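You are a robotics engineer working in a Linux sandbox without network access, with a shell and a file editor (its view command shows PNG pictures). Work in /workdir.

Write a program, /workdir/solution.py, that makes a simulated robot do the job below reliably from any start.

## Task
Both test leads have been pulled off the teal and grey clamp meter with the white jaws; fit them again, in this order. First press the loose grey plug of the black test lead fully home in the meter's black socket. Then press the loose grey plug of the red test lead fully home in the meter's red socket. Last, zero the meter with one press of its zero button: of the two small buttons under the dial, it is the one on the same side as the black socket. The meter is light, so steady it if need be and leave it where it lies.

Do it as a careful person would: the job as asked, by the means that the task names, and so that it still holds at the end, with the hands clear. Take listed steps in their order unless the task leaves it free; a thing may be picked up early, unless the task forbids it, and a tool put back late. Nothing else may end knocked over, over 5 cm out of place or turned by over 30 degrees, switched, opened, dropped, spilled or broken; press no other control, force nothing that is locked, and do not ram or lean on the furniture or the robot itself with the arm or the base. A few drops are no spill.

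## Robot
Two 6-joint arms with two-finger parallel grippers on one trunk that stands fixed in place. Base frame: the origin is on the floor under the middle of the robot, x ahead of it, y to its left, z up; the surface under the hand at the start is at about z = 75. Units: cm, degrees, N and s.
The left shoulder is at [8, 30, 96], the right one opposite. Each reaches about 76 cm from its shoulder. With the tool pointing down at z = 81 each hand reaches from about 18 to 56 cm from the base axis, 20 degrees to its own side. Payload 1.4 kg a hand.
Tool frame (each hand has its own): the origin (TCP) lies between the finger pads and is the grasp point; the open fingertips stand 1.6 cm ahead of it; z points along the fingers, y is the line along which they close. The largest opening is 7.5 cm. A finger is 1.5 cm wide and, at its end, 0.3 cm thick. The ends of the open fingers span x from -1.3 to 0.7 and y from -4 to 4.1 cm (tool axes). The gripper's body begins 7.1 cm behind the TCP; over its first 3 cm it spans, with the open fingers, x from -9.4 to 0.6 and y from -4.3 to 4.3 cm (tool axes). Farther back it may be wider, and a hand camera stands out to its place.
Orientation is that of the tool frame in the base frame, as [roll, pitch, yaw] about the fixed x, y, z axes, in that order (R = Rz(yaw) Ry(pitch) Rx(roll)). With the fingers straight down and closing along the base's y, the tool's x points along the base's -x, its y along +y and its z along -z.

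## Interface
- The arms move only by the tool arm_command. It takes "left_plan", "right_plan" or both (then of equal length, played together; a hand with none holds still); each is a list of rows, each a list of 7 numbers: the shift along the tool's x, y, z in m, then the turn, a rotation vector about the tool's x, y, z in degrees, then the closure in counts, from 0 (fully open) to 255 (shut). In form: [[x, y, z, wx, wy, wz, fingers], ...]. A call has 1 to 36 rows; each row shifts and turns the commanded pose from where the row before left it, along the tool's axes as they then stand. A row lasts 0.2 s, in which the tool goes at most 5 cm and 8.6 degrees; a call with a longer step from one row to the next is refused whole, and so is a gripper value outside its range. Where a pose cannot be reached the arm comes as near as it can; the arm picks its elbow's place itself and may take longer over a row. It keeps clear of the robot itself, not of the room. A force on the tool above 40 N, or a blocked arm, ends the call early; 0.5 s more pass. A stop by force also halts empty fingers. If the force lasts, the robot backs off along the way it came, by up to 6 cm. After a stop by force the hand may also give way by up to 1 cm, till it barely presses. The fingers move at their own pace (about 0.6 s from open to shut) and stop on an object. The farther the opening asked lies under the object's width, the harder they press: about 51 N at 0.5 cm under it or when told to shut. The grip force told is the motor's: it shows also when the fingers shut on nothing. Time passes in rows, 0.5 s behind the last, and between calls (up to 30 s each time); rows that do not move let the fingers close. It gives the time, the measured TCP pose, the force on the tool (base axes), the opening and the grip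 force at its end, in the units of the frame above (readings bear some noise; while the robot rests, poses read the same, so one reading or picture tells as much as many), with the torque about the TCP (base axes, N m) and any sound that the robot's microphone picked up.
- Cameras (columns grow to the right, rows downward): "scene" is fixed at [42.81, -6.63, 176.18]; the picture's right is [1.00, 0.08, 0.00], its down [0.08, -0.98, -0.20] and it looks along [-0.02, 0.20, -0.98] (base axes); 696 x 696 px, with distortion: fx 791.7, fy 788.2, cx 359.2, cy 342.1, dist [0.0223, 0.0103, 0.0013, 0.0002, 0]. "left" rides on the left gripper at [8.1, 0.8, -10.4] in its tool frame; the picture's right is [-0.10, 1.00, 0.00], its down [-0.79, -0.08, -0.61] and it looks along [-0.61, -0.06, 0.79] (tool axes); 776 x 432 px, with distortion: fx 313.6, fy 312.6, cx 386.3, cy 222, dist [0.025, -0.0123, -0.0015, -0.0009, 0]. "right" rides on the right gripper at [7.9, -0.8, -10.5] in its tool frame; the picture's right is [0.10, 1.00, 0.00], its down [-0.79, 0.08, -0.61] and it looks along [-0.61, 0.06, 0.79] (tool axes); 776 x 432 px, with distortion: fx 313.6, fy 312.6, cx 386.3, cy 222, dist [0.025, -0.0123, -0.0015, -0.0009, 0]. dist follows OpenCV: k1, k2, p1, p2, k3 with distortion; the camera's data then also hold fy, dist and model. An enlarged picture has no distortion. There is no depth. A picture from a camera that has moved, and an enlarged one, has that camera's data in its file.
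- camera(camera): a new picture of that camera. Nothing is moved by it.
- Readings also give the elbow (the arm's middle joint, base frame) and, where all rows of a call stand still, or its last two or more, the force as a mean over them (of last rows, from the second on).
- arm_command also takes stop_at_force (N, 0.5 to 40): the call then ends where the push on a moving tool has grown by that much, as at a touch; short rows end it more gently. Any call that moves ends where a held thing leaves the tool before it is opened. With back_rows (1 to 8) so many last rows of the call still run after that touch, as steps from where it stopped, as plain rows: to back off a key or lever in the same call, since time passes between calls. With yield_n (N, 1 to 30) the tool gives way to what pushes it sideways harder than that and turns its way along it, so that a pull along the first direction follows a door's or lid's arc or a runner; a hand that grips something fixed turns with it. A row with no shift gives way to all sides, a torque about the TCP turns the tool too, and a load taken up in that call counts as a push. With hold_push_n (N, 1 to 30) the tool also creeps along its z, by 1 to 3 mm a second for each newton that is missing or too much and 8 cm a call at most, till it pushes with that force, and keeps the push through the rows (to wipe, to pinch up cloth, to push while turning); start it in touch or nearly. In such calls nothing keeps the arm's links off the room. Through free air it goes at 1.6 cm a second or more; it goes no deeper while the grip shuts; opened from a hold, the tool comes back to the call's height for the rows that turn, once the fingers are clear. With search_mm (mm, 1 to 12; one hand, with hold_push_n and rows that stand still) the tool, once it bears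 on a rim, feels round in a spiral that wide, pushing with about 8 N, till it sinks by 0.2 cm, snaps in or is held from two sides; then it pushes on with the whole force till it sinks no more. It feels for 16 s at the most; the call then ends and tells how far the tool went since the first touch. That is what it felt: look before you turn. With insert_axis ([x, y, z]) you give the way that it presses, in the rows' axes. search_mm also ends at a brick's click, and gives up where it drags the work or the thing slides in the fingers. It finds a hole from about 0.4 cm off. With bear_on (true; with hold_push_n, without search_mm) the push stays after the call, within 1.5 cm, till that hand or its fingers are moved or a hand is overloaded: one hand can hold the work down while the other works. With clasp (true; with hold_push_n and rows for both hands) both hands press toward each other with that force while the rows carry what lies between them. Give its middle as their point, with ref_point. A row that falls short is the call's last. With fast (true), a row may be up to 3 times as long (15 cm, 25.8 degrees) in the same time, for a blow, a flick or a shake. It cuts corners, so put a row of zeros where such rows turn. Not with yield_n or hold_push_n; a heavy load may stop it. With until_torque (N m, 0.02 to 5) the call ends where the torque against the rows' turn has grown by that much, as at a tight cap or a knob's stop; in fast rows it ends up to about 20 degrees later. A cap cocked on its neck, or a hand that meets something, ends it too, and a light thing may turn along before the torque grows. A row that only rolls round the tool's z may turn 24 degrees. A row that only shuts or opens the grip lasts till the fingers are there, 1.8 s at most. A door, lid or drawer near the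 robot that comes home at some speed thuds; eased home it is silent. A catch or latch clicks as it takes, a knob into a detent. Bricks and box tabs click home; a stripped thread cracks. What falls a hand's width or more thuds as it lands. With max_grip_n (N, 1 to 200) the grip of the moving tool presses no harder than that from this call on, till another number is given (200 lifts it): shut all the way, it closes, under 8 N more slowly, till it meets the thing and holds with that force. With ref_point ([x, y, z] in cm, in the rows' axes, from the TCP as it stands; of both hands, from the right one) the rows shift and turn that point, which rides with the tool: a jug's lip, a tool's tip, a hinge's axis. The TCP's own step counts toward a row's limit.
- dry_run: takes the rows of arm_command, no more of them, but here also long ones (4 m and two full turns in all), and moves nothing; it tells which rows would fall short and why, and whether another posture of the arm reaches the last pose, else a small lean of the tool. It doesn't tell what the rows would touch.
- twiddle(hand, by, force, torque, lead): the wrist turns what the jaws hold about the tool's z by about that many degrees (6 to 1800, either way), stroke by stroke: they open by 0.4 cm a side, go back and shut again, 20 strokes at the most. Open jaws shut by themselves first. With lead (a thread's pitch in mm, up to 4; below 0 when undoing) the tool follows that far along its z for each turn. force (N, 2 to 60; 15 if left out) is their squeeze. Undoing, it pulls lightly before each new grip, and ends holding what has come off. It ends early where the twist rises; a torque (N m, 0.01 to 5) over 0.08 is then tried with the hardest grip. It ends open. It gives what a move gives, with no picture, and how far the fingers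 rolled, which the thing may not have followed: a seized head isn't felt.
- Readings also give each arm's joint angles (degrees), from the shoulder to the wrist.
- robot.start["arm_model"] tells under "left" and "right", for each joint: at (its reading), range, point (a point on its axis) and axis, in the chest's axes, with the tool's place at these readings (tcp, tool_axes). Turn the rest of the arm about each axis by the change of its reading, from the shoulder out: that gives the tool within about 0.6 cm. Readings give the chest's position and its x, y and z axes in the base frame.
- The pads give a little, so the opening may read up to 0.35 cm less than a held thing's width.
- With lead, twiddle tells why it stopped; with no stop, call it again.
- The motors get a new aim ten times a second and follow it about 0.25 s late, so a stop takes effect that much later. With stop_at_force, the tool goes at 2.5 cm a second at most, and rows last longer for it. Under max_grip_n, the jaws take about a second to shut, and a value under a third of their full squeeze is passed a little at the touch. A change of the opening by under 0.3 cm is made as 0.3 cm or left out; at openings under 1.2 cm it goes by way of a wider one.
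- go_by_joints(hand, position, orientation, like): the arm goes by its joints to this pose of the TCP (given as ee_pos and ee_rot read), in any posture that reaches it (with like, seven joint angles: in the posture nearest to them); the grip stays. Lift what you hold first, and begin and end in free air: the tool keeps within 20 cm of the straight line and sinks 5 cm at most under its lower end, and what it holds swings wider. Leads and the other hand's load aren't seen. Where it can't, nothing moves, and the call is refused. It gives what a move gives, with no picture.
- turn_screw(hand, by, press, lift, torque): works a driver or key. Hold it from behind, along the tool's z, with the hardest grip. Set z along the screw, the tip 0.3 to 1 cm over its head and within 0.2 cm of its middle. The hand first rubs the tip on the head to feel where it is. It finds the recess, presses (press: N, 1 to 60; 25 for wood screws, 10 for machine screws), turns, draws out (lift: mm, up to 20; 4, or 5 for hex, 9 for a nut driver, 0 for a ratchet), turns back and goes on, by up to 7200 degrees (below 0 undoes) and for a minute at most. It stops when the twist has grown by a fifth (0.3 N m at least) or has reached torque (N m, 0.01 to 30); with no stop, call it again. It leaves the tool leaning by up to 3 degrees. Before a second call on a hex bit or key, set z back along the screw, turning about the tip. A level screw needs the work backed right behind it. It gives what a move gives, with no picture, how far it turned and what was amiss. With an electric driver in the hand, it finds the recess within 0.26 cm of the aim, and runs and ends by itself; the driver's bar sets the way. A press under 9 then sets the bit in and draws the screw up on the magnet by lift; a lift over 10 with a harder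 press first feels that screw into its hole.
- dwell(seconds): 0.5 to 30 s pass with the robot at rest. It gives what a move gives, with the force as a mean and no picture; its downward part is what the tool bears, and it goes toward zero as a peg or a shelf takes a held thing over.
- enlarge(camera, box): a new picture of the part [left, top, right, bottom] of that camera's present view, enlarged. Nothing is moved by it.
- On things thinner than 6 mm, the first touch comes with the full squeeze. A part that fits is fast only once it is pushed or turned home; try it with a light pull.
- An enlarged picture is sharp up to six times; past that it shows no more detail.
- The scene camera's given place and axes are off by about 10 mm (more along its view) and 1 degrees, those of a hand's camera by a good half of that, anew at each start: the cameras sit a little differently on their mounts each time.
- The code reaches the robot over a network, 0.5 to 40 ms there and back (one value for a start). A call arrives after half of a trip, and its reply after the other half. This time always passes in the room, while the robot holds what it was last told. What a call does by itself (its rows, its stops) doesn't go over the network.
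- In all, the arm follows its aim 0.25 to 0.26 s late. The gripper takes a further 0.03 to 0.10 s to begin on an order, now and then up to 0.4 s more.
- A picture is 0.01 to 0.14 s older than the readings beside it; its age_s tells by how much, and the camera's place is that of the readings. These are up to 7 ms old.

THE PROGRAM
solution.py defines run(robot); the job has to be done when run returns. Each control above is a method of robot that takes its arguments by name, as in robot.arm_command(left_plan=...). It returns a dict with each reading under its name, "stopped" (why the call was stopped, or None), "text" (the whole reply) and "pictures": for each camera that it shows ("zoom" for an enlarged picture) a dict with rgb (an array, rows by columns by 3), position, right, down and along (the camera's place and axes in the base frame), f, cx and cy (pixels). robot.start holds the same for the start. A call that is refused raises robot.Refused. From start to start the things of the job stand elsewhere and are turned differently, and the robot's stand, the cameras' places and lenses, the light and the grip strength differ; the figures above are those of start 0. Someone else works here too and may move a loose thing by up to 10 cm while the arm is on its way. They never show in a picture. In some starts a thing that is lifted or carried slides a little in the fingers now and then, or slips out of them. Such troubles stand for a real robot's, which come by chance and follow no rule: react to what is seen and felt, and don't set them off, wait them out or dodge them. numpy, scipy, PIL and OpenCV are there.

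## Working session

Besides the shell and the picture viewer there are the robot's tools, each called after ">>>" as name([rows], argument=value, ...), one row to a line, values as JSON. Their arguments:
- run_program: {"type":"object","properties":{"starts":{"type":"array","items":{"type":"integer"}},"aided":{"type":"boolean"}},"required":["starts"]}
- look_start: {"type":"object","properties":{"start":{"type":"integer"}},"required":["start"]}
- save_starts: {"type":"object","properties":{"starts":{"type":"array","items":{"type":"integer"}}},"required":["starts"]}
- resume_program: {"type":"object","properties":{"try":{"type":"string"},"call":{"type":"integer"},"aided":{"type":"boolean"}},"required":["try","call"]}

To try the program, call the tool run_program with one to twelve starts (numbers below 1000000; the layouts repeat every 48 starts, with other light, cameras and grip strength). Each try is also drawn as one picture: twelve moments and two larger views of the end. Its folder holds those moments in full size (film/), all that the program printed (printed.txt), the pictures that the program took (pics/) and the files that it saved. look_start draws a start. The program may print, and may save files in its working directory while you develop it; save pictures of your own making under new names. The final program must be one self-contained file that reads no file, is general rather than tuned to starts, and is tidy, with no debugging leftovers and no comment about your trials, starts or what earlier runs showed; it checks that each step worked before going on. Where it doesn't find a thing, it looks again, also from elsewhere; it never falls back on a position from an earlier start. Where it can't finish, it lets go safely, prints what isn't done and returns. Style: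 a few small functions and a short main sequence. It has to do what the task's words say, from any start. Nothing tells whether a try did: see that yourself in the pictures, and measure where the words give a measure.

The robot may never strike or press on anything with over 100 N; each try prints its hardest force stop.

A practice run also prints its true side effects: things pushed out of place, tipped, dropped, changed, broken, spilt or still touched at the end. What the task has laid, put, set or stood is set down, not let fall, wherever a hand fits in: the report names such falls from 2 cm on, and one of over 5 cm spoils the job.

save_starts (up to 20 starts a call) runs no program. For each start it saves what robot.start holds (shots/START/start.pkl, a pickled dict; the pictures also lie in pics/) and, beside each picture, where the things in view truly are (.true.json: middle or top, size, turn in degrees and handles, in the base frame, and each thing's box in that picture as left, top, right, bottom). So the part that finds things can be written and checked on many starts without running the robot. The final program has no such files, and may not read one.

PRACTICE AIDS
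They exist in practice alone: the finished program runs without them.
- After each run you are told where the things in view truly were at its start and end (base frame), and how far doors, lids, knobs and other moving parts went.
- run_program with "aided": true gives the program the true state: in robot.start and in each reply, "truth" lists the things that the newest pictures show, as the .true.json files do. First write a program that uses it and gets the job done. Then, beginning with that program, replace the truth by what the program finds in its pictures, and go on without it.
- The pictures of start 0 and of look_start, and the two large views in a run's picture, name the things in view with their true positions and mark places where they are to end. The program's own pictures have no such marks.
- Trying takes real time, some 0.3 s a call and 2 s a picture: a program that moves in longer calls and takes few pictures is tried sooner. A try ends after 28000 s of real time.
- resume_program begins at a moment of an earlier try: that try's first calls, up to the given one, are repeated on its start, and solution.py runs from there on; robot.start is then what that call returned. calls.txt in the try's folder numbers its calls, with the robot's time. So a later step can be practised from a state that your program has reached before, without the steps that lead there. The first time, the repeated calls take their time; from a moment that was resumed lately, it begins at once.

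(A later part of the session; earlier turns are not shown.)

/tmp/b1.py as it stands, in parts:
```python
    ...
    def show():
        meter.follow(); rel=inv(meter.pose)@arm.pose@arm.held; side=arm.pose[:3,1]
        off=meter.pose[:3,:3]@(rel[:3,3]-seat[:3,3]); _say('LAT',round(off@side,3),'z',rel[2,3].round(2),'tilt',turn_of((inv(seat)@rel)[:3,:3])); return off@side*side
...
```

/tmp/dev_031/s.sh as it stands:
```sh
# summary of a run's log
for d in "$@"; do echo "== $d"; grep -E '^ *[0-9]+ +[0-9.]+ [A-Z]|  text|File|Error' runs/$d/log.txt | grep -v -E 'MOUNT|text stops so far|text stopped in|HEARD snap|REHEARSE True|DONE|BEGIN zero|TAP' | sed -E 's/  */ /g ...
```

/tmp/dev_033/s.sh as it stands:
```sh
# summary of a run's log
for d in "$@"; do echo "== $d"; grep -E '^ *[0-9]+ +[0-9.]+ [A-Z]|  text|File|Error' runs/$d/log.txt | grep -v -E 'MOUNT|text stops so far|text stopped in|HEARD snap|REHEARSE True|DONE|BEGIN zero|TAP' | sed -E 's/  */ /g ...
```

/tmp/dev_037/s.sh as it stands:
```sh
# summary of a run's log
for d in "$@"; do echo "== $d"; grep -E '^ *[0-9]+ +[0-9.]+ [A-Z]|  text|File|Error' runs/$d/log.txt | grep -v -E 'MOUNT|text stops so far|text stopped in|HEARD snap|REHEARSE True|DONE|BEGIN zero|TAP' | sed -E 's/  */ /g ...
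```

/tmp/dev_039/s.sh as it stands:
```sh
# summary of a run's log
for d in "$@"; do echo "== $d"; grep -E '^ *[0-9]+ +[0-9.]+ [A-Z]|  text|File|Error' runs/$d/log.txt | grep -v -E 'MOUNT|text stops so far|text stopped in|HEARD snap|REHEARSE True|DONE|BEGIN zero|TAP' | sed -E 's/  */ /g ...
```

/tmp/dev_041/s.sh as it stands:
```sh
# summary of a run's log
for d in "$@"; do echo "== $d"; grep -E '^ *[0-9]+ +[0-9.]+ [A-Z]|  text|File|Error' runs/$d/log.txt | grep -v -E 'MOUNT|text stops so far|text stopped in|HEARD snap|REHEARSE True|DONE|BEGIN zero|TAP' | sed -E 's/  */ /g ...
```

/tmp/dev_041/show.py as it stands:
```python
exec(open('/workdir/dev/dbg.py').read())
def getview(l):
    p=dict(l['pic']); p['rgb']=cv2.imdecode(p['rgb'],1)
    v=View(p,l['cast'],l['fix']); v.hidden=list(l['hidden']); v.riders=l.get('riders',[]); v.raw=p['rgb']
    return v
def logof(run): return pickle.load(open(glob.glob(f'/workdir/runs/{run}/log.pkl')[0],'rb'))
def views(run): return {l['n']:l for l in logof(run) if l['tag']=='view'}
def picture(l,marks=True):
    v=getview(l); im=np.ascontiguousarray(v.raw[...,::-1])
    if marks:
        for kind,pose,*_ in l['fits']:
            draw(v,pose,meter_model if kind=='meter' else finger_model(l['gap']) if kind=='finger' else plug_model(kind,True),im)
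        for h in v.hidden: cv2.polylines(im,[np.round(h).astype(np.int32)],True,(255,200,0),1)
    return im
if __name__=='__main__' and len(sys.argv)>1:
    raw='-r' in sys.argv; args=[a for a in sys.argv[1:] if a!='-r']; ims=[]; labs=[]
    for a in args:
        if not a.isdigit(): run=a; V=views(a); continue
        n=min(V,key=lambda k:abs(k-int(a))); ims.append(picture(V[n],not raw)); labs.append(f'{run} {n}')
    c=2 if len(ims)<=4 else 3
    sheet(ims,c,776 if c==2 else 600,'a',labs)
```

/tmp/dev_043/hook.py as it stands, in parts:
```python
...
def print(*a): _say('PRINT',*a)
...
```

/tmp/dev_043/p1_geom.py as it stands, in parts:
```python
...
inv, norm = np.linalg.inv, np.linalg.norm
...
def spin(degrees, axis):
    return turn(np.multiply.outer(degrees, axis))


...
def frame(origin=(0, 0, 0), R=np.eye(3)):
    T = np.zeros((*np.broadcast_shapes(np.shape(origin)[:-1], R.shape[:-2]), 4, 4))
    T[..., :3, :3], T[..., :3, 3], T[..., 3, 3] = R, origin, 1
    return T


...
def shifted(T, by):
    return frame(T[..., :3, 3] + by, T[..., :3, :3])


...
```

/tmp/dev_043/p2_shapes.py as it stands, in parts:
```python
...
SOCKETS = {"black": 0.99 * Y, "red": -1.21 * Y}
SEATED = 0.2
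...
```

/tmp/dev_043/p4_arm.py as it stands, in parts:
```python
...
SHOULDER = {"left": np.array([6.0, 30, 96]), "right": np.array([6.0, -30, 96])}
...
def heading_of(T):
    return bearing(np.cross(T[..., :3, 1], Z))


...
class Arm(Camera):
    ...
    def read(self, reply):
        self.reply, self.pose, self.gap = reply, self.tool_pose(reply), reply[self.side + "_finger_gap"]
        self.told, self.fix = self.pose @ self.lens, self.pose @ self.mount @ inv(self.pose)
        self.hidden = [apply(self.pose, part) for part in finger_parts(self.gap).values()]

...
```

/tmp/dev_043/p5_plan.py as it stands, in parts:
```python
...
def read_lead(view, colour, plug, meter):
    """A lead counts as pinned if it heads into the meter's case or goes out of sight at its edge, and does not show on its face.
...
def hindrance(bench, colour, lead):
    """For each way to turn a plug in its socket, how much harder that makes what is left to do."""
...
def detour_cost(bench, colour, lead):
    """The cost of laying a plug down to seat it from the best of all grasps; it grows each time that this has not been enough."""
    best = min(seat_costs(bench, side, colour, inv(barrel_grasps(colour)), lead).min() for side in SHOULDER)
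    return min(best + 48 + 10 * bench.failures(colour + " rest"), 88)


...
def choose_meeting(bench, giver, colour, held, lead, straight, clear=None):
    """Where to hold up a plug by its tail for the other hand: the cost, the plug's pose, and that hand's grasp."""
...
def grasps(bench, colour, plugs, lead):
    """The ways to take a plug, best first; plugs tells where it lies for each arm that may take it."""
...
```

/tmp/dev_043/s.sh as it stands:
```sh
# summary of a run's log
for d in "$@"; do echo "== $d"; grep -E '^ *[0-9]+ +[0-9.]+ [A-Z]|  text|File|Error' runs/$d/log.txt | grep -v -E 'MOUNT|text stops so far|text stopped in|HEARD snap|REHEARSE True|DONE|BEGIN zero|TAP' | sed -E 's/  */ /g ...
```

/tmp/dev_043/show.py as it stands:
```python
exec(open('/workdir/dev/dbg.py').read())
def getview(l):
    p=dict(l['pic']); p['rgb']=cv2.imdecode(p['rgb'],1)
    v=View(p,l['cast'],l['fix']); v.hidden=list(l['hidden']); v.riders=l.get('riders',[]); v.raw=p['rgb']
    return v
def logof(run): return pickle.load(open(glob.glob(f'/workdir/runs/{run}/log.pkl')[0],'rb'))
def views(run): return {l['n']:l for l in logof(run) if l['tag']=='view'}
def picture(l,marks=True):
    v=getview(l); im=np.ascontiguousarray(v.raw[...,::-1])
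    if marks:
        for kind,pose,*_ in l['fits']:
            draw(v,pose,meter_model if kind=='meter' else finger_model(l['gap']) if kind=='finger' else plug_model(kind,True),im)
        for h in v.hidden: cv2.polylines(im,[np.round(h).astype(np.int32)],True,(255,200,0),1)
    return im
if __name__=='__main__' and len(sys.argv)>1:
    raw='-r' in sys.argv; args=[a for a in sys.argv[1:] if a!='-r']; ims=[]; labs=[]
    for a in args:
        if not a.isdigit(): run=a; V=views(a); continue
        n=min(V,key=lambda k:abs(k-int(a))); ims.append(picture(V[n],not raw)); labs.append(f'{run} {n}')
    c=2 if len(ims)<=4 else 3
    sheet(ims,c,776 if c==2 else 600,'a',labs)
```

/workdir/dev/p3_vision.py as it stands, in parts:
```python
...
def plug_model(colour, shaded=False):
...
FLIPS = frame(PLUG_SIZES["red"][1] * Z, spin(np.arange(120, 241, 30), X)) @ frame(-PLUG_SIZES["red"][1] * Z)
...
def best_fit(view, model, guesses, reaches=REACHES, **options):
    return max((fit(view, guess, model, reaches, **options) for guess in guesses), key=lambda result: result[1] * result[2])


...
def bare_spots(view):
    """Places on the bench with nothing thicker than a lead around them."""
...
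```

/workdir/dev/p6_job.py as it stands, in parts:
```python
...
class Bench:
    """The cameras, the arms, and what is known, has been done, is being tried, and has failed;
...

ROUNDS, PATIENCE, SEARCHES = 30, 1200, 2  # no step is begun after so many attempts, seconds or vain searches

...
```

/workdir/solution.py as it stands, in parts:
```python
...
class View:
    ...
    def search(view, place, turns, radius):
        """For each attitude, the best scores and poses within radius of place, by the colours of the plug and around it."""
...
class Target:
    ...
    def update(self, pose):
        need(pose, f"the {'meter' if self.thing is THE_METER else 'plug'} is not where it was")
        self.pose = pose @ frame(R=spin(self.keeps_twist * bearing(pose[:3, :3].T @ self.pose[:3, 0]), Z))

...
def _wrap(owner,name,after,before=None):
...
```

```bash
cd /workdir; ls dev; cat dev/lim.sh dev/build.sh; grep -l "class.*Bench\|SimpleNamespace\|Bench.__new__" dev/*.py
```

```text
base.py
build.sh
capcheck.py
dbg.py
e1.py
e10.py
e11.py
e12.py
e2.py
e3.py
e4.py
e5.py
e6.py
e7.py
e8.py
e8h.py
e9.py
e_coll.py
ecommon.py
ed.py
flipcheck.py
hook.py
landings.py
lim.sh
mkexp.py
mviews.pkl
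old_p2_shapes.py
old_p3_vision.py
p1_geom.py
p2_shapes.py
p3_vision.py
p4_arm.py
p5_plan.py
p6_job.py
s.sh
scene0.pkl
scene1.pkl
sheet.py
show.py
t1.py
t10.py
t11.py
t12.py
t13.py
t14.py
t15.py
t16.py
t17.py
t18.py
t19.py
t2.py
t20.py
t21.py
t22.py
t23.py
t24.py
t25.py
t26.py
t27.py
t3.py
t30.py
t31.py
t32.py
t33.py
t34.py
t35.py
t36.py
t4.py
t40.py
t41.py
t42.py
t43.py
t44.py
t45.py
t46.py
t47.py
t48.py
t49.py
t5.py
t50.py
t51.py
t52.py
t53.py
t54.py
t55.py
t56.py
t57.py
t58.py
t59.py
t6.py
t60.py
t61.py
t62.py
t63.py
t64.py
t65.py
t66.py
t67.py
t68.py
t69.py
t7.py
t70.py
t71.py
t72.py
t8.py
t9.py
t_btn.py
tab.py
v1
xp.py
# build with a sim-time limit
cd /workdir; sh dev/build.sh >/dev/null; sed -i "s/globals().get('_LIMIT',[0-9]*)/$1/" solution.py; grep -c "_LIMIT=$1" solution.py
cd /workdir; cat dev/p[1-6]_*.py > /tmp/final.py; if [ "$1" = final ]; then cp /tmp/final.py solution.py; else cat /tmp/final.py dev/hook.py $1 > solution.py; fi; python3 -c "exec(open('solution.py').read())" && wc -l solution.py
dev/p6_job.py
```

```bash
cd /workdir; cat > dev/t80.py <<'E'
exec(open('/workdir/dev/show.py').read().split("if __name__")[0])
exec(open('/workdir/dev/p6_job.py').read())
from types import SimpleNamespace as NS
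V=views('043_start330')
b=Bench.__new__(Bench); b.meter=frame((52.88,-7.02,78.1),spin(90,Z)); b.meters={s:shifted(b.meter,np.array([.8,1.6,.1])) for s in SHOULDER}
b.seated={'black':frame(SOCKETS['black']+SEATED*Z,spin(120,Z))}; b.failed=[]; b.arms={s:NS(drift=np.array([.8,1.6,.1])) for s in SHOULDER}
b.spots=bare_spots(getview(V[135]))
for n,m in ((138,136),(308,299)):
    v=getview(V[n]); p=best_fit(v,plug_model('red'),V[n]['fits'][-1][1]@FLIPS)[0]
    lead=read_lead(getview(V[m]),'red',shifted(p,-np.array([.8,1.6,.1])),b.meter); print(lead)
    b.look_ahead=None; b.hindrance=hindrance(b,'red',lead); b.detour=detour_cost(b,'red',lead); print('detour',b.detour)
    t=time.time(); G=grasps(b,'red',{s:p for s in SHOULDER},lead); print(time.time()-t)
    for g in G[:6]:
        T=p@g.tool; print(g.side,g.sequel,round(g.cost,1),'h%.0f t%.0f r%.0f'%(heading_of(T),np.degrees(np.arcsin(-T[2,0])),np.degrees(np.arcsin(T[2,1]))))
    for side in SHOULDER:
        for g in [g for g in G if g.side==side and g.opening==1.9][:3]:
            c,pl,tk=choose_meeting(b,side,'red',inv(g.tool),lead,heading_of(p@g.tool)+lead.ease); T=pl@g.tool
            print('  meet',side,round(c,1),pl[:3,3],pl[:3,2],'tool z',T[:3,2])
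E
python3 dev/t80.py
```

```text
Lead(anchor=array([ 1.23, 27.62, -1.55]), course=array([ 1.23, 27.62, -1.55]), free=inf, ease=np.float64(1.4410076404349326), crossed=True)
detour 61.960354967114405
14.903205156326294
left hand over 39.3 h-5 t2 r10
left hand over 45.5 h-1 t2 r-20
left hand over 48.3 h-3 t2 r-10
left hand over 53.8 h-3 t12 r-10
left hand over 55.9 h-3 t-8 r-10
right lay down 67.2 h-3 t2 r-10
  meet left 27.0 [ 44. -12.  89.] [ 0.07 -0.97  0.25] tool z [ 0.19 -0.98  0.05]
  meet left 31.4 [ 37. -12.  89.] [ 0.07 -0.97  0.25] tool z [-0.19 -0.98 -0.05]
  meet left 36.1 [ 44. -12.  89.] [-0.07 -0.97  0.25] tool z [-0.19 -0.98  0.03]
  meet right 143.9 [ 44. -12.  89.] [-0.87  0.13  0.48] tool z [-0.93  0.25  0.27]
  meet right 237.6 [37.  0. 89.] [-0.48  0.13  0.87] tool z [-0.44  0.3   0.85]
  meet right 104.8 [44. 12. 89.] [0.19 0.95 0.25] tool z [0.07 1.   0.05]
Lead(anchor=array([ 1.89, 27.88, -1.55]), course=array([ 1.89, 27.88, -1.55]), free=inf, ease=np.float64(32.25092069708632), crossed=np.False_)
detour 62.00596376254403
11.202667474746704
right hand over 38.1 h-36 t4 r-0
left hand over 38.3 h-36 t14 r-0
left hand over 39.7 h-36 t4 r-0
right hand over 40.0 h-36 t-6 r-0
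left hand over 41.9 h-36 t24 r-0
right hand over 48.5 h144 t16 r0
  meet left 17.2 [44.  0. 89.] [ 0.07 -0.97  0.25] tool z [ 0.15 -0.98 -0.12]
  meet left 21.4 [ 44. -12.  89.] [-0.   -0.97  0.26] tool z [-0.   -1.   -0.08]
  meet left 16.6 [44.  0. 89.] [ 0.07 -0.97  0.25] tool z [ 0.31 -0.94 -0.16]
  meet right 19.8 [44. 12. 89.] [0.07 0.97 0.25] tool z [-0.02  1.   -0.08]
  meet right 22.4 [44. 12. 89.] [0.07 0.97 0.25] tool z [ 0.15  0.98 -0.12]
  meet right 31.3 [44.  0. 89.] [0.07 0.97 0.25] tool z [ 0.31  0.94 -0.16]
```

```bash
cd /workdir; sh dev/lim.sh 620; cat >> solution.py <<'E'
_wrap(Bench,'__init__',lambda r,b,*a: b.seated.update({'black': frame(SOCKETS['black']+SEATED*Z, spin(120,Z))}))
E
sed -n 120,130p runs/043_start330/calls.txt | cut -c1-100
```

```text
1
120 223.5 s arm_command
121 224.7 s arm_command
122 226.4 s arm_command
123 228.0 s arm_command
124 229.2 s arm_command
125 230.7 s arm_command
126 234.9 s arm_command
127 235.2 s enlarge
128 236.0 s enlarge
129 236.1 s enlarge
130 236.2 s enlarge
```

>>> resume_program(try="043_start330", call=126)

```text
start 330: the program ran to its end; ended at 433 s after 112 calls; force stops 0; side effects: none; picture: runs/044_start330/film.png
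truly, at the start (base frame, cm): black meter plug middle [35.1, 8.2, 76.4], turned 116.0 degrees; clamp meter middle [53.6, 5.0, 76.5], turned 1.0 degrees; red meter plug middle [31.8, -8.8, 75.5], turned 123.0 degrees; meter zero button middle [52.7, -1.4, 78.1], slid to -0.0 (shut 0.0, open 0.1); needle post six middle [39.5, -35.5, 78.7], turned to 0.0 degrees (shut 0.0, open 25.0); probe needle four middle [42.2, -35.4, 78.9], slid to 0.0 (shut 0.0, open 1.2); needle post seven middle [38.1, -35.4, 78.7], turned to 0.0 degrees (shut 0.0, open 25.0); needle point three middle [44.6, -33.0, 78.8], turned to 0.2 degrees (shut 0.0, open -6.0); needle post five middle [40.9, -35.5, 78.7], turned to 0.0 degrees (shut 0.0, open 25.0); circuit board middle [43.6, -26.6, 78.6], turned 177.0 degrees; needle post four middle [42.4, -35.7, 78.7], turned to 0.0 degrees (shut 0.0, open 25.0); probe station middle [42.8, -30.5, 76.4], turned 176.0 degrees; board holder middle [43.6, -26.6, 77.9], turned 177.0 degrees; needle point two middle [45.9, -33.2, 78.8], turned to 0.2 degrees (shut 0.0, open -6.0); needle post three middle [43.9, -35.8, 78.7], turned to 0.0 degrees (shut 0.0, open 25.0); needle point one middle [46.9, -33.2, 78.8], turned to 0.2 degrees (shut 0.0, open -6.0)
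truly, at the end (base frame, cm): black meter plug middle [51.5, -5.6, 79.7], turned -174.0 degrees; clamp meter middle [53.6, 5.1, 76.5], turned 1.0 degrees; red meter plug middle [54.6, -6.6, 79.0], turned -73.0 degrees; meter zero button middle [52.6, -1.4, 78.1], slid to -0.0 (shut 0.0, open 0.1); probe needle seven middle [36.8, -39.1, 78.9], slid to 0.0 (shut 0.0, open 1.2); probe needle six middle [38.3, -39.5, 79.0], slid to 0.0 (shut 0.0, open 1.2); probe needle five middle [39.2, -39.4, 78.9], slid to 0.0 (shut 0.0, open 1.2); red test lead middle [35.2, -52.5, 75.9]; needle post seven middle [38.1, -35.4, 78.7], turned to 0.0 degrees (shut 0.0, open 25.0); probe needle three middle [42.0, -40.6, 79.0], slid to 0.0 (shut 0.0, open 0.4); needle post six middle [39.5, -35.5, 78.7], turned to 0.0 degrees (shut 0.0, open 25.0); test lead clip middle [43.6, -41.4, 79.7], turned 176.0 degrees; needle post five middle [40.9, -35.5, 78.7], turned to 0.0 degrees (shut 0.0, open 25.0); probe needle two middle [43.8, -40.6, 79.0], slid to 0.0 (shut 0.0, open 0.4); crocodile clip lever middle [41.7, -44.0, 75.7], turned to -0.0 degrees (shut 0.0, open 20.0); probe needle four middle [42.2, -35.4, 78.9], slid to 0.0 (shut 0.0, open 1.2)
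truly, parts that move: meter zero button slides from 0 (shut) to 1 (open) mm: -0 at the start, -0 to 0.7 on the way, -0 at the end; needle post six turns from 0 (shut) to 25 (open) degrees: 0 at the start, 0 to 0 on the way, 0 at the end; probe needle four slides from 0 (shut) to 12 (open) mm: 0 at the start, 0 to 0 on the way, 0 at the end; needle post seven turns from 0 (shut) to 25 (open) degrees: 0 at the start, 0 to 0 on the way, 0 at the end; needle point three turns from 0 (shut) to -6 (open) degrees: 0.2 at the start, 0.2 to 0.2 on the way, 0.2 at the end; needle post five turns from 0 (shut) to 25 (open) degrees: 0 at the start, 0 to 0 on the way, 0 at the end; needle post four turns from 0 (shut) to 25 (open) degrees: 0 at the start, 0 to 0 on the way, 0 at the end; needle point two turns from 0 (shut) to -6 (open) degrees: 0.2 at the start, 0.2 to 0.2 on the way, 0.2 at the end
```

```bash
cd /workdir; W=250 N=60 sh dev/s.sh 044_start330 | grep -v -E 'REHEARSE|SURVEY'; grep HEARD runs/044_start330/log.txt
```

```text
== 044_start330

24 PLUG red [34.71 -6.62 76.6 ] h178 ease 0 
26 GRASP left hand over [35.75 -5.61 77.54] h178 cost 37.4 flip 1 h-3 t13 r10 right 0 | 31 TAKEN 0.59 | 34 BEGIN hand_over | 45 TAKEN 0.97 | 53 CARRY yaw 168 sl4 h89 t31 r-0 | 63 PRESS 17 | 68 INSERT True
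 63 377.4 HEARD snap
102 424.8 HEARD click
```

```bash
cd /workdir; for d in runs/039_* runs/04[0-3]_*; do tail -1 $d/log.txt | awk -v d=$(basename $d) '{printf "%s:%s/%d(%s) ", d,$3,$2,$1}'; done; echo; sh dev/build.sh final; python3 - <<'E'
import ast,re,collections
s=open('/workdir/solution.py').read(); t=ast.parse(s)
names=collections.Counter(re.findall(r'[A-Za-z_]\w*',s))
defs=set()
for n in ast.walk(t):
    if isinstance(n,(ast.FunctionDef,ast.ClassDef)): defs.add(n.name)
    if isinstance(n,ast.Name) and isinstance(n.ctx,ast.Store): defs.add(n.id)
    if isinstance(n,ast.Attribute) and isinstance(n.ctx,ast.Store): defs.add(n.attr)
    if isinstance(n,ast.alias): defs.add(n.asname or n.name)
print('used once:',[d for d in defs if names[d]<2])
print([l for l in s.split('\n') if re.search(r'open\(|pickle|truth|start \d|trial(?!s =)|debug|TODO',l)])
print(max(map(len,s.split('\n'))))
E
head -60 solution.py
```

```text
039_start243:END/304(179) 039_start250:LATE/800(357) 039_start252:END/237(152) 039_start255:END/667(345) 039_start260:END/261(140) 039_start267:END/291(172) 039_start274:END/569(319) 039_start279:END/294(155) 039_start280:END/395(227) 039_start281:END/506(247) 039_start284:END/295(152) 039_start285:END/429(237) 040_start288:END/533(359) 040_start289:END/207(140) 040_start290:END/249(156) 040_start291:END/265(149) 040_start292:LATE/944(325) 040_start293:END/266(160) 040_start294:END/222(154) 040_start295:END/289(182) 040_start296:END/234(163) 040_start297:END/202(134) 040_start298:END/535(229) 040_start299:END/205(138) 041_start300:END/216(136) 041_start301:END/255(180) 041_start302:END/225(152) 041_start303:LATE/916(465) 041_start304:LATE/973(374) 041_start305:END/392(233) 041_start306:END/284(187) 041_start307:END/349(202) 041_start308:END/223(149) 041_start309:END/204(137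) 041_start310:END/218(156) 041_start311:END/272(179) 042_start312:END/344(164) 042_start313:END/278(169) 042_start314:END/226(151) 042_start315:END/307(180) 042_start316:END/266(194) 042_start317:END/282(179) 042_start318:END/209(138) 042_start319:END/259(176) 042_start320:END/219(143) 042_start321:END/226(151) 042_start322:END/291(147) 042_start323:END/237(176) 043_start324:LATE/978(401) 043_start325:END/206(150) 043_start326:END/680(325) 043_start327:END/261(166) 043_start328:END/450(230) 043_start329:END/366(214) 043_start330:LATE/901(391) 043_start331:END/207(149) 043_start332:END/244(166) 043_start333:END/385(212) 043_start334:END/219(156) 043_start335:END/295(181) 
1752 solution.py
used once: ['run']
['        effects = np.hstack([apply(trials, TIP) - apply(self.aim, TIP), 0.035 * turn_of(trials[:, :3, :3] @ self.aim[:3, :3].T)])']
173
"""Fits both test leads to the clamp meter, black before red, and then presses its zero button."""
from functools import partial
from itertools import product
from typing import Callable, NamedTuple

import cv2
import numpy as np
from scipy.optimize import least_squares, nnls
from scipy.spatial.transform import Rotation

X, Y, Z = np.eye(3)
inv, norm = np.linalg.inv, np.linalg.norm


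class Trouble(Exception):
    """A step did not work this time."""


def need(value, trouble):
    if value is None or isinstance(value, (bool, np.bool_)) and not value:
        raise Trouble(trouble)
    return value


# ---------------------------------------------------------------- geometry (cm, degrees; poses may come in stacks)

def unit(v):
    return v / norm(v, axis=-1, keepdims=True)


def turn(vector):
    return Rotation.from_rotvec(np.reshape(vector, (-1, 3)), degrees=True).as_matrix().reshape(*np.shape(vector), 3)


def spin(degrees, axis):
    return turn(np.multiply.outer(degrees, axis))


def turn_of(R):
    return Rotation.from_matrix(R).as_rotvec(degrees=True)


def frame(origin=(0, 0, 0), R=np.eye(3)):
    T = np.zeros((*np.broadcast_shapes(np.shape(origin)[:-1], R.shape[:-2]), 4, 4))
    T[..., :3, :3], T[..., :3, 3], T[..., 3, 3] = R, origin, 1
    return T


def apply(T, points):
    origin = T[..., :3, 3] if np.ndim(points) == 1 else T[..., None, :3, 3]
    return np.asarray(points, float) @ T[..., :3, :3].swapaxes(-1, -2) + origin


def shifted(T, by):
    return frame(T[..., :3, 3] + by, T[..., :3, :3])


def level(T):
    """The same place and heading, with z straight up."""
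    return frame(T[..., :3, 3], spin(bearing(T[..., :3, 0]), Z))
```

```bash
cd /workdir; sed -i 's/ROUNDS, PATIENCE, SEARCHES = 30, 1200, 2/ROUNDS, PATIENCE, SEARCHES = 30, 900, 2/' dev/p6_job.py; sh dev/build.sh final; grep -n PATIENCE solution.py; tail -3 solution.py; cp solution.py /tmp/final_045.py
```

```text
1752 solution.py
1487:ROUNDS, PATIENCE, SEARCHES = 30, 900, 2  # no step is begun after so many attempts, seconds or vain searches
1749:        if bench.link.time > PATIENCE or bench.vain_searches == SEARCHES:
            break
    if still_to_do(bench):
        print("Not done: " + ", ".join(name for name, _ in still_to_do(bench)) + ".")
```

>>> run_program(starts=[336,337,338,339,340,341,342,343,344,345,346,347])

```text
start 336: the program ran to its end; ended at 467 s after 315 calls; force stops 0; side effects: none; picture: runs/045_start336/film.png
truly, at the start (base frame, cm): black meter plug middle [39.6, 15.1, 76.4], turned 6.0 degrees; clamp meter middle [64.2, -0.9, 76.9], turned -93.0 degrees; red meter plug middle [40.0, 8.5, 75.6], turned 89.0 degrees; meter zero button middle [57.8, 0.6, 78.6], slid to -0.0 (shut 0.0, open 0.1); needle post six middle [39.5, -35.5, 78.7], turned to 0.0 degrees (shut 0.0, open 25.0); probe needle four middle [42.2, -35.4, 78.9], slid to 0.0 (shut 0.0, open 1.2); needle post seven middle [38.1, -35.4, 78.7], turned to 0.0 degrees (shut 0.0, open 25.0); needle post five middle [40.9, -35.5, 78.7], turned to 0.0 degrees (shut 0.0, open 25.0); needle point three middle [44.6, -33.0, 78.8], turned to 0.2 degrees (shut 0.0, open -6.0); needle post four middle [42.4, -35.7, 78.7], turned to 0.0 degrees (shut 0.0, open 25.0); circuit board middle [43.6, -26.6, 78.6], turned 177.0 degrees; needle point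 two middle [45.9, -33.2, 78.8], turned to 0.2 degrees (shut 0.0, open -6.0); probe station middle [42.8, -30.5, 76.4], turned 176.0 degrees; needle post three middle [43.9, -35.8, 78.7], turned to 0.0 degrees (shut 0.0, open 25.0); board holder middle [43.6, -26.6, 77.9], turned 177.0 degrees; needle point one middle [46.9, -33.2, 78.8], turned to 0.2 degrees (shut 0.0, open -6.0)
truly, at the end (base frame, cm): black meter plug middle [54.7, 2.0, 80.1], turned 50.0 degrees; clamp meter middle [64.2, -0.6, 76.7], turned -93.0 degrees; red meter plug middle [52.5, -1.0, 79.4], turned -167.0 degrees; meter zero button middle [57.8, 0.7, 78.5], slid to -0.0 (shut 0.0, open 0.1); probe needle seven middle [36.8, -39.1, 78.9], slid to 0.0 (shut 0.0, open 1.2); probe needle six middle [38.3, -39.5, 79.0], slid to 0.0 (shut 0.0, open 1.2); probe needle five middle [39.2, -39.4, 78.9], slid to 0.0 (shut 0.0, open 1.2); red test lead middle [35.2, -52.5, 75.9]; needle post seven middle [38.1, -35.4, 78.7], turned to 0.0 degrees (shut 0.0, open 25.0); probe needle three middle [42.0, -40.6, 79.0], slid to 0.0 (shut 0.0, open 0.4); needle post six middle [39.5, -35.5, 78.7], turned to 0.0 degrees (shut 0.0, open 25.0); test lead clip middle [43.6, -41.4, 79.7], turned 176.0 degrees; needle post five middle [40.9, -35.5, 78.7], turned to 0.0 degrees (shut 0.0, open 25.0); probe needle two middle [43.8, -40.6, 79.0], slid to 0.0 (shut 0.0, open 0.4); crocodile clip lever middle [41.7, -44.0, 75.7], turned to -0.0 degrees (shut 0.0, open 20.0); probe needle four middle [42.2, -35.4, 78.9], slid to 0.0 (shut 0.0, open 1.2)
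truly, parts that move: meter zero button slides from 0 (shut) to 1 (open) mm: -0 at the start, -0 to 0.4 on the way, -0 at the end; needle post six turns from 0 (shut) to 25 (open) degrees: 0 at the start, 0 to 0 on the way, 0 at the end; probe needle four slides from 0 (shut) to 12 (open) mm: 0 at the start, 0 to 0 on the way, 0 at the end; needle post seven turns from 0 (shut) to 25 (open) degrees: 0 at the start, 0 to 0 on the way, 0 at the end; needle post five turns from 0 (shut) to 25 (open) degrees: 0 at the start, 0 to 0 on the way, 0 at the end; needle point three turns from 0 (shut) to -6 (open) degrees: 0.2 at the start, 0.2 to 0.2 on the way, 0.2 at the end; needle post four turns from 0 (shut) to 25 (open) degrees: 0 at the start, 0 to 0 on the way, 0 at the end; needle point two turns from 0 (shut) to -6 (open) degrees: 0.2 at the start, 0.2 to 0.2 on the way, 0.2 at the end
Lifting the plug again: it does not snap home.
Lifting the plug again: it does not snap home.

start 337: the program ran to its end; ended at 317 s after 182 calls; force stops 0; side effects: none; picture: runs/045_start337/film.png
truly, at the start (base frame, cm): black meter plug middle [33.6, 15.8, 75.8], turned -155.0 degrees; clamp meter middle [49.9, 15.8, 76.5], turned 17.0 degrees; red meter plug middle [42.0, -6.5, 75.7], turned -112.0 degrees; meter zero button middle [50.7, 9.3, 78.1], slid to -0.0 (shut 0.0, open 0.1); needle point three middle [44.6, -33.0, 78.8], turned to 0.2 degrees (shut 0.0, open -6.0); probe needle four middle [42.2, -35.4, 78.9], slid to 0.0 (shut 0.0, open 1.2); needle post six middle [39.5, -35.5, 78.7], turned to 0.0 degrees (shut 0.0, open 25.0); needle post five middle [40.9, -35.5, 78.7], turned to 0.0 degrees (shut 0.0, open 25.0); needle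 post seven middle [38.1, -35.4, 78.7], turned to 0.0 degrees (shut 0.0, open 25.0); circuit board middle [43.6, -26.6, 78.6], turned 177.0 degrees; needle post four middle [42.4, -35.7, 78.7], turned to 0.0 degrees (shut 0.0, open 25.0); probe station middle [42.8, -30.5, 76.4], turned 176.0 degrees; board holder middle [43.6, -26.6, 77.9], turned 177.0 degrees; needle point two middle [45.9, -33.2, 78.8], turned to 0.2 degrees (shut 0.0, open -6.0); needle post three middle [43.9, -35.8, 78.7], turned to 0.0 degrees (shut 0.0, open 25.0); needle point one middle [46.9, -33.2, 78.8], turned to 0.2 degrees (shut 0.0, open -6.0)
truly, at the end (base frame, cm): black meter plug middle [51.9, 4.5, 79.7], turned -99.0 degrees; clamp meter middle [49.8, 15.7, 76.5], turned 16.0 degrees; red meter plug middle [54.0, 4.6, 79.0], turned -52.0 degrees; meter zero button middle [50.5, 9.2, 78.1], slid to -0.0 (shut 0.0, open 0.1); probe needle seven middle [36.8, -39.1, 78.9], slid to 0.0 (shut 0.0, open 1.2); probe needle six middle [38.3, -39.5, 79.0], slid to 0.0 (shut 0.0, open 1.2); probe needle five middle [39.2, -39.4, 78.9], slid to 0.0 (shut 0.0, open 1.2); needle post seven middle [38.1, -35.4, 78.7], turned to 0.0 degrees (shut 0.0, open 25.0); red test lead middle [35.2, -52.5, 75.9]; needle post six middle [39.5, -35.5, 78.7], turned to 0.0 degrees (shut 0.0, open 25.0); probe needle three middle [42.0, -40.6, 79.0], slid to 0.0 (shut 0.0, open 0.4); needle post five middle [40.9, -35.5, 78.7], turned to 0.0 degrees (shut 0.0, open 25.0); test lead clip middle [43.6, -41.4, 79.7], turned 176.0 degrees; probe needle two middle [43.8, -40.6, 79.0], slid to 0.0 (shut 0.0, open 0.4); probe needle four middle [42.2, -35.4, 78.9], slid to 0.0 (shut 0.0, open 1.2); needle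 post four middle [42.4, -35.7, 78.7], turned to 0.0 degrees (shut 0.0, open 25.0)
truly, parts that move: meter zero button slides from 0 (shut) to 1 (open) mm: -0 at the start, -0 to 0.8 on the way, -0 at the end; needle point three turns from 0 (shut) to -6 (open) degrees: 0.2 at the start, 0.2 to 0.2 on the way, 0.2 at the end; probe needle four slides from 0 (shut) to 12 (open) mm: 0 at the start, 0 to 0 on the way, 0 at the end; needle post six turns from 0 (shut) to 25 (open) degrees: 0 at the start, 0 to 0 on the way, 0 at the end; needle post five turns from 0 (shut) to 25 (open) degrees: 0 at the start, 0 to 0 on the way, 0 at the end; needle post seven turns from 0 (shut) to 25 (open) degrees: 0 at the start, 0 to 0 on the way, 0 at the end; needle post four turns from 0 (shut) to 25 (open) degrees: 0 at the start, 0 to 0 on the way, 0 at the end; needle point two turns from 0 (shut) to -6 (open) degrees: 0.2 at the start, 0.2 to 0.2 on the way, 0.2 at the end
Starting this step again: the plug has turned in the fingers.

start 338: the program ran to its end; ended at 286 s after 177 calls; force stops 0; side effects: none; picture: runs/045_start338/film.png
truly, at the start (base frame, cm): black meter plug middle [39.1, -2.8, 76.0], turned 10.0 degrees; clamp meter middle [55.7, -4.1, 76.7], turned -120.0 degrees; red meter plug middle [29.9, -10.5, 75.8], turned -127.0 degrees; meter zero button middle [50.7, 0.1, 78.4], slid to -0.0 (shut 0.0, open 0.1); circuit board middle [38.6, -31.6, 78.6], turned 177.0 degrees; board holder middle [38.6, -31.6, 77.9], turned 177.0 degrees; red hook-up wire middle [41.8, -23.6, 78.3]; needle point three middle [39.6, -38.0, 78.8], turned to 0.2 degrees (shut 0.0, open -6.0); needle point two middle [40.9, -38.2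, 78.8], turned to 0.2 degrees (shut 0.0, open -6.0); black hook-up wire middle [42.0, -23.6, 78.0]; needle point one middle [41.9, -38.2, 78.8], turned to 0.2 degrees (shut 0.0, open -6.0); blue hook-up wire middle [41.3, -23.4, 78.1]; probe station middle [37.8, -35.5, 76.4], turned 176.0 degrees; orange hook-up wire middle [42.5, -23.8, 77.7]; teal hook-up wire middle [42.8, -23.9, 77.4]; channel one scope probe middle [47.8, -36.4, 78.6], turned 176.0 degrees
truly, at the end (base frame, cm): black meter plug middle [47.6, 3.2, 79.9], turned 58.0 degrees; clamp meter middle [55.3, -4.2, 76.7], turned -121.0 degrees; red meter plug middle [44.8, -1.1, 79.4], turned -117.0 degrees; meter zero button middle [50.4, 0.1, 78.4], slid to -0.0 (shut 0.0, open 0.1); probe needle seven middle [31.8, -44.1, 78.9], slid to 0.0 (shut 0.0, open 1.2); probe needle six middle [33.3, -44.5, 79.0], slid to 0.0 (shut 0.0, open 1.2); probe needle five middle [34.2, -44.4, 78.9], slid to 0.0 (shut 0.0, open 1.2); needle post seven middle [33.1, -40.4, 78.7], turned to 0.0 degrees (shut 0.0, open 25.0); needle post six middle [34.5, -40.5, 78.7], turned to 0.0 degrees (shut 0.0, open 25.0); needle post five middle [35.9, -40.5, 78.7], turned to 0.0 degrees (shut 0.0, open 25.0); probe needle three middle [37.0, -45.6, 79.0], slid to 0.0 (shut 0.0, open 0.4); probe needle four middle [37.2, -40.4, 78.9], slid to 0.0 (shut 0.0, open 1.2); test lead clip middle [38.6, -46.4, 79.7], turned 176.0 degrees; needle post four middle [37.4, -40.7, 78.7], turned to 0.0 degrees (shut 0.0, open 25.0); probe needle two middle [38.8, -45.6, 79.0], slid to 0.0 (shut 0.0, open 0.4); needle post three middle [38.9, -40.8, 78.7], turned to 0.0 degrees (shut 0.0, open 25.0)
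truly, parts that move: meter zero button slides from 0 (shut) to 1 (open) mm: -0 at the start, -0 to 0.6 on the way, -0 at the end; needle point three turns from 0 (shut) to -6 (open) degrees: 0.2 at the start, 0.2 to 0.2 on the way, 0.2 at the end; needle point two turns from 0 (shut) to -6 (open) degrees: 0.2 at the start, 0.2 to 0.2 on the way, 0.2 at the end; needle point one turns from 0 (shut) to -6 (open) degrees: 0.2 at the start, 0.2 to 0.2 on the way, 0.2 at the end; ribbon cable turns from 0 (shut) to 80 (open) degrees: -0 at the start, -0 to -0 on the way, -0 at the end; ribbon cable turns from 0 (shut) to 80 (open) degrees: -0.1 at the start, -0.1 to -0.1 on the way, -0.1 at the end; ribbon cable turns from 0 (shut) to 80 (open) degrees: 0.2 at the start, 0.2 to 0.2 on the way, 0.2 at the end; probe needle seven slides from 0 (shut) to 12 (open) mm: 0 at the start, 0 to 0 on the way, 0 at the end

start 339: the program ran to its end; ended at 406 s after 187 calls; force stops 0; side effects: none; picture: runs/045_start339/film.png
truly, at the start (base frame, cm): black meter plug middle [34.3, 19.6, 75.9], turned -141.0 degrees; clamp meter middle [61.1, -5.0, 76.7], turned -102.0 degrees; red meter plug middle [35.2, -4.0, 75.6], turned 13.0 degrees; meter zero button middle [55.0, -2.6, 78.4], slid to -0.0 (shut 0.0, open 0.1); circuit board middle [38.6, -31.6, 78.6], turned 177.0 degrees; board holder middle [38.6, -31.6, 77.9], turned 177.0 degrees; red hook-up wire middle [41.8, -23.6, 78.3]; black hook-up wire middle [42.0, -23.6, 78.0]; blue hook-up wire middle [41.3, -23.4, 78.1]; needle point three middle [39.6, -38.0, 78.8], turned to 0.2 degrees (shut 0.0, open -6.0); needle point two middle [40.9, -38.2, 78.8], turned to 0.2 degrees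 (shut 0.0, open -6.0); orange hook-up wire middle [42.5, -23.8, 77.7]; needle point one middle [41.9, -38.2, 78.8], turned to 0.2 degrees (shut 0.0, open -6.0); probe station middle [37.8, -35.5, 76.4], turned 176.0 degrees; teal hook-up wire middle [42.8, -23.9, 77.4]; channel one scope probe middle [47.8, -36.4, 78.6], turned 176.0 degrees
truly, at the end (base frame, cm): black meter plug middle [50.3, -4.6, 80.1], turned 164.0 degrees; clamp meter middle [61.4, -5.8, 76.7], turned -92.0 degrees; red meter plug middle [52.0, -8.4, 79.4], turned -46.0 degrees; meter zero button middle [55.1, -4.5, 78.4], slid to -0.0 (shut 0.0, open 0.1); probe needle seven middle [31.8, -44.1, 78.9], slid to 0.0 (shut 0.0, open 1.2); probe needle six middle [33.3, -44.5, 79.0], slid to 0.0 (shut 0.0, open 1.2); probe needle five middle [34.2, -44.4, 78.9], slid to 0.0 (shut 0.0, open 1.2); needle post seven middle [33.1, -40.4, 78.7], turned to 0.0 degrees (shut 0.0, open 25.0); needle post six middle [34.5, -40.5, 78.7], turned to 0.0 degrees (shut 0.0, open 25.0); needle post five middle [35.9, -40.5, 78.7], turned to 0.0 degrees (shut 0.0, open 25.0); probe needle three middle [37.0, -45.6, 79.0], slid to 0.0 (shut 0.0, open 0.4); probe needle four middle [37.2, -40.4, 78.9], slid to 0.0 (shut 0.0, open 1.2); test lead clip middle [38.6, -46.4, 79.7], turned 176.0 degrees; needle post four middle [37.4, -40.7, 78.7], turned to 0.0 degrees (shut 0.0, open 25.0); probe needle two middle [38.8, -45.6, 79.0], slid to 0.0 (shut 0.0, open 0.4); needle post three middle [38.9, -40.8, 78.7], turned to 0.0 degrees (shut 0.0, open 25.0)
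truly, parts that move: meter zero button slides from 0 (shut) to 1 (open) mm: -0 at the start, -0 to 1 on the way, -0 at the end; needle point three turns from 0 (shut) to -6 (open) degrees: 0.2 at the start, 0.2 to 0.2 on the way, 0.2 at the end; needle point two turns from 0 (shut) to -6 (open) degrees: 0.2 at the start, 0.2 to 0.2 on the way, 0.2 at the end; needle point one turns from 0 (shut) to -6 (open) degrees: 0.2 at the start, 0.2 to 0.2 on the way, 0.2 at the end; ribbon cable turns from 0 (shut) to 80 (open) degrees: -0 at the start, -0 to -0 on the way, -0 at the end; ribbon cable turns from 0 (shut) to 80 (open) degrees: -0.1 at the start, -0.1 to -0.1 on the way, -0.1 at the end; ribbon cable turns from 0 (shut) to 80 (open) degrees: 0.2 at the start, 0.2 to 0.2 on the way, 0.2 at the end; probe needle seven slides from 0 (shut) to 12 (open) mm: 0 at the start, 0 to 0 on the way, 0 at the end
Starting this step again: the socket is out of reach with this grasp.

start 340: the program ran to its end; ended at 272 s after 140 calls; force stops 0; side effects: none; picture: runs/045_start340/film.png
truly, at the start (base frame, cm): black meter plug middle [34.4, 10.6, 76.4], turned -157.0 degrees; clamp meter middle [57.5, 0.9, 76.5], turned -96.0 degrees; red meter plug middle [31.0, -2.1, 75.6], turned 41.0 degrees; meter zero button middle [51.2, 2.6, 78.1], slid to -0.0 (shut 0.0, open 0.1); needle post six middle [39.5, -35.5, 78.7], turned to 0.0 degrees (shut 0.0, open 25.0); probe needle four middle [42.2, -35.4, 78.9], slid to 0.0 (shut 0.0, open 1.2); needle point three middle [44.6, -33.0, 78.8], turned to 0.2 degrees (shut 0.0, open -6.0); needle post seven middle [38.1, -35.4, 78.7], turned to 0.0 degrees (shut 0.0, open 25.0); needle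 post five middle [40.9, -35.5, 78.7], turned to 0.0 degrees (shut 0.0, open 25.0); circuit board middle [43.6, -26.6, 78.6], turned 177.0 degrees; needle post four middle [42.4, -35.7, 78.7], turned to 0.0 degrees (shut 0.0, open 25.0); probe station middle [42.8, -30.5, 76.4], turned 176.0 degrees; board holder middle [43.6, -26.6, 77.9], turned 177.0 degrees; needle point two middle [45.9, -33.2, 78.8], turned to 0.2 degrees (shut 0.0, open -6.0); needle post three middle [43.9, -35.8, 78.7], turned to 0.0 degrees (shut 0.0, open 25.0); needle point one middle [46.9, -33.2, 78.8], turned to 0.2 degrees (shut 0.0, open -6.0)
truly, at the end (base frame, cm): black meter plug middle [46.4, 3.4, 79.7], turned 137.0 degrees; clamp meter middle [57.5, 0.9, 76.5], turned -96.0 degrees; red meter plug middle [47.5, -1.1, 79.0], turned -62.0 degrees; meter zero button middle [51.2, 2.6, 78.1], slid to -0.0 (shut 0.0, open 0.1); probe needle seven middle [36.8, -39.1, 78.9], slid to 0.0 (shut 0.0, open 1.2); probe needle six middle [38.3, -39.5, 79.0], slid to 0.0 (shut 0.0, open 1.2); probe needle five middle [39.2, -39.4, 78.9], slid to 0.0 (shut 0.0, open 1.2); red test lead middle [35.2, -52.5, 75.9]; needle post seven middle [38.1, -35.4, 78.7], turned to 0.0 degrees (shut 0.0, open 25.0); probe needle three middle [42.0, -40.6, 79.0], slid to 0.0 (shut 0.0, open 0.4); needle post six middle [39.5, -35.5, 78.7], turned to 0.0 degrees (shut 0.0, open 25.0); test lead clip middle [43.6, -41.4, 79.7], turned 176.0 degrees; needle post five middle [40.9, -35.5, 78.7], turned to 0.0 degrees (shut 0.0, open 25.0); probe needle two middle [43.8, -40.6, 79.0], slid to 0.0 (shut 0.0, open 0.4); crocodile clip lever middle [41.7, -44.0, 75.7], turned to -0.0 degrees (shut 0.0, open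 20.0); probe needle four middle [42.2, -35.4, 78.9], slid to 0.0 (shut 0.0, open 1.2)
truly, parts that move: meter zero button slides from 0 (shut) to 1 (open) mm: -0 at the start, -0 to 0.8 on the way, -0 at the end; needle post six turns from 0 (shut) to 25 (open) degrees: 0 at the start, 0 to 0 on the way, 0 at the end; probe needle four slides from 0 (shut) to 12 (open) mm: 0 at the start, 0 to 0 on the way, 0 at the end; needle point three turns from 0 (shut) to -6 (open) degrees: 0.2 at the start, 0.2 to 0.2 on the way, 0.2 at the end; needle post seven turns from 0 (shut) to 25 (open) degrees: 0 at the start, 0 to 0 on the way, 0 at the end; needle post five turns from 0 (shut) to 25 (open) degrees: 0 at the start, 0 to 0 on the way, 0 at the end; needle post four turns from 0 (shut) to 25 (open) degrees: 0 at the start, 0 to 0 on the way, 0 at the end; needle point two turns from 0 (shut) to -6 (open) degrees: 0.2 at the start, 0.2 to 0.2 on the way, 0.2 at the end

start 341: the program ran to its end; ended at 354 s after 197 calls; force stops 0; side effects: none; picture: runs/045_start341/film.png
truly, at the start (base frame, cm): black meter plug middle [51.2, 16.4, 76.4], turned 159.0 degrees; clamp meter middle [70.1, 0.7, 76.8], turned -65.0 degrees; red meter plug middle [32.7, -2.7, 75.7], turned -162.0 degrees; meter zero button middle [63.8, -0.9, 78.5], slid to -0.0 (shut 0.0, open 0.1); needle post six middle [39.5, -35.5, 78.7], turned to 0.0 degrees (shut 0.0, open 25.0); probe needle four middle [42.2, -35.4, 78.9], slid to 0.0 (shut 0.0, open 1.2); needle post seven middle [38.1, -35.4, 78.7], turned to 0.0 degrees (shut 0.0, open 25.0); needle post five middle [40.9, -35.5, 78.7], turned to 0.0 degrees (shut 0.0, open 25.0); needle point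 three middle [44.6, -33.0, 78.8], turned to 0.2 degrees (shut 0.0, open -6.0); needle post four middle [42.4, -35.7, 78.7], turned to 0.0 degrees (shut 0.0, open 25.0); circuit board middle [43.6, -26.6, 78.6], turned 177.0 degrees; needle point two middle [45.9, -33.2, 78.8], turned to 0.2 degrees (shut 0.0, open -6.0); probe station middle [42.8, -30.5, 76.4], turned 176.0 degrees; needle post three middle [43.9, -35.8, 78.7], turned to 0.0 degrees (shut 0.0, open 25.0); board holder middle [43.6, -26.6, 77.9], turned 177.0 degrees; needle point one middle [46.9, -33.2, 78.8], turned to 0.2 degrees (shut 0.0, open -6.0)
truly, at the end (base frame, cm): black meter plug middle [59.4, -1.4, 80.0], turned 126.0 degrees; clamp meter middle [70.1, 0.9, 76.8], turned -66.0 degrees; red meter plug middle [59.9, -5.1, 79.5], turned -121.0 degrees; meter zero button middle [63.7, -0.6, 78.4], slid to -0.0 (shut 0.0, open 0.1); probe needle seven middle [36.8, -39.1, 78.9], slid to 0.0 (shut 0.0, open 1.2); probe needle six middle [38.3, -39.5, 79.0], slid to 0.0 (shut 0.0, open 1.2); probe needle five middle [39.2, -39.4, 78.9], slid to 0.0 (shut 0.0, open 1.2); needle post seven middle [38.1, -35.4, 78.7], turned to 0.0 degrees (shut 0.0, open 25.0); red test lead middle [35.2, -52.5, 75.9]; needle post six middle [39.5, -35.5, 78.7], turned to 0.0 degrees (shut 0.0, open 25.0); probe needle three middle [42.0, -40.6, 79.0], slid to 0.0 (shut 0.0, open 0.4); test lead clip middle [43.6, -41.4, 79.7], turned 176.0 degrees; needle post five middle [40.9, -35.5, 78.7], turned to 0.0 degrees (shut 0.0, open 25.0); probe needle two middle [43.8, -40.6, 79.0], slid to 0.0 (shut 0.0, open 0.4); probe needle four middle [42.2, -35.4, 78.9], slid to 0.0 (shut 0.0, open 1.2); crocodile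 clip lever middle [41.7, -44.0, 75.7], turned to -0.0 degrees (shut 0.0, open 20.0)
truly, parts that move: meter zero button slides from 0 (shut) to 1 (open) mm: -0 at the start, -0 to 0.3 on the way, -0 at the end; needle post six turns from 0 (shut) to 25 (open) degrees: 0 at the start, 0 to 0 on the way, 0 at the end; probe needle four slides from 0 (shut) to 12 (open) mm: 0 at the start, 0 to 0 on the way, 0 at the end; needle post seven turns from 0 (shut) to 25 (open) degrees: 0 at the start, 0 to 0 on the way, 0 at the end; needle post five turns from 0 (shut) to 25 (open) degrees: 0 at the start, 0 to 0 on the way, 0 at the end; needle point three turns from 0 (shut) to -6 (open) degrees: 0.2 at the start, 0.2 to 0.2 on the way, 0.2 at the end; needle post four turns from 0 (shut) to 25 (open) degrees: 0 at the start, 0 to 0 on the way, 0 at the end; needle point two turns from 0 (shut) to -6 (open) degrees: 0.2 at the start, 0.2 to 0.2 on the way, 0.2 at the end

start 342: the program ran to its end; ended at 353 s after 197 calls; force stops 0; side effects: none; picture: runs/045_start342/film.png
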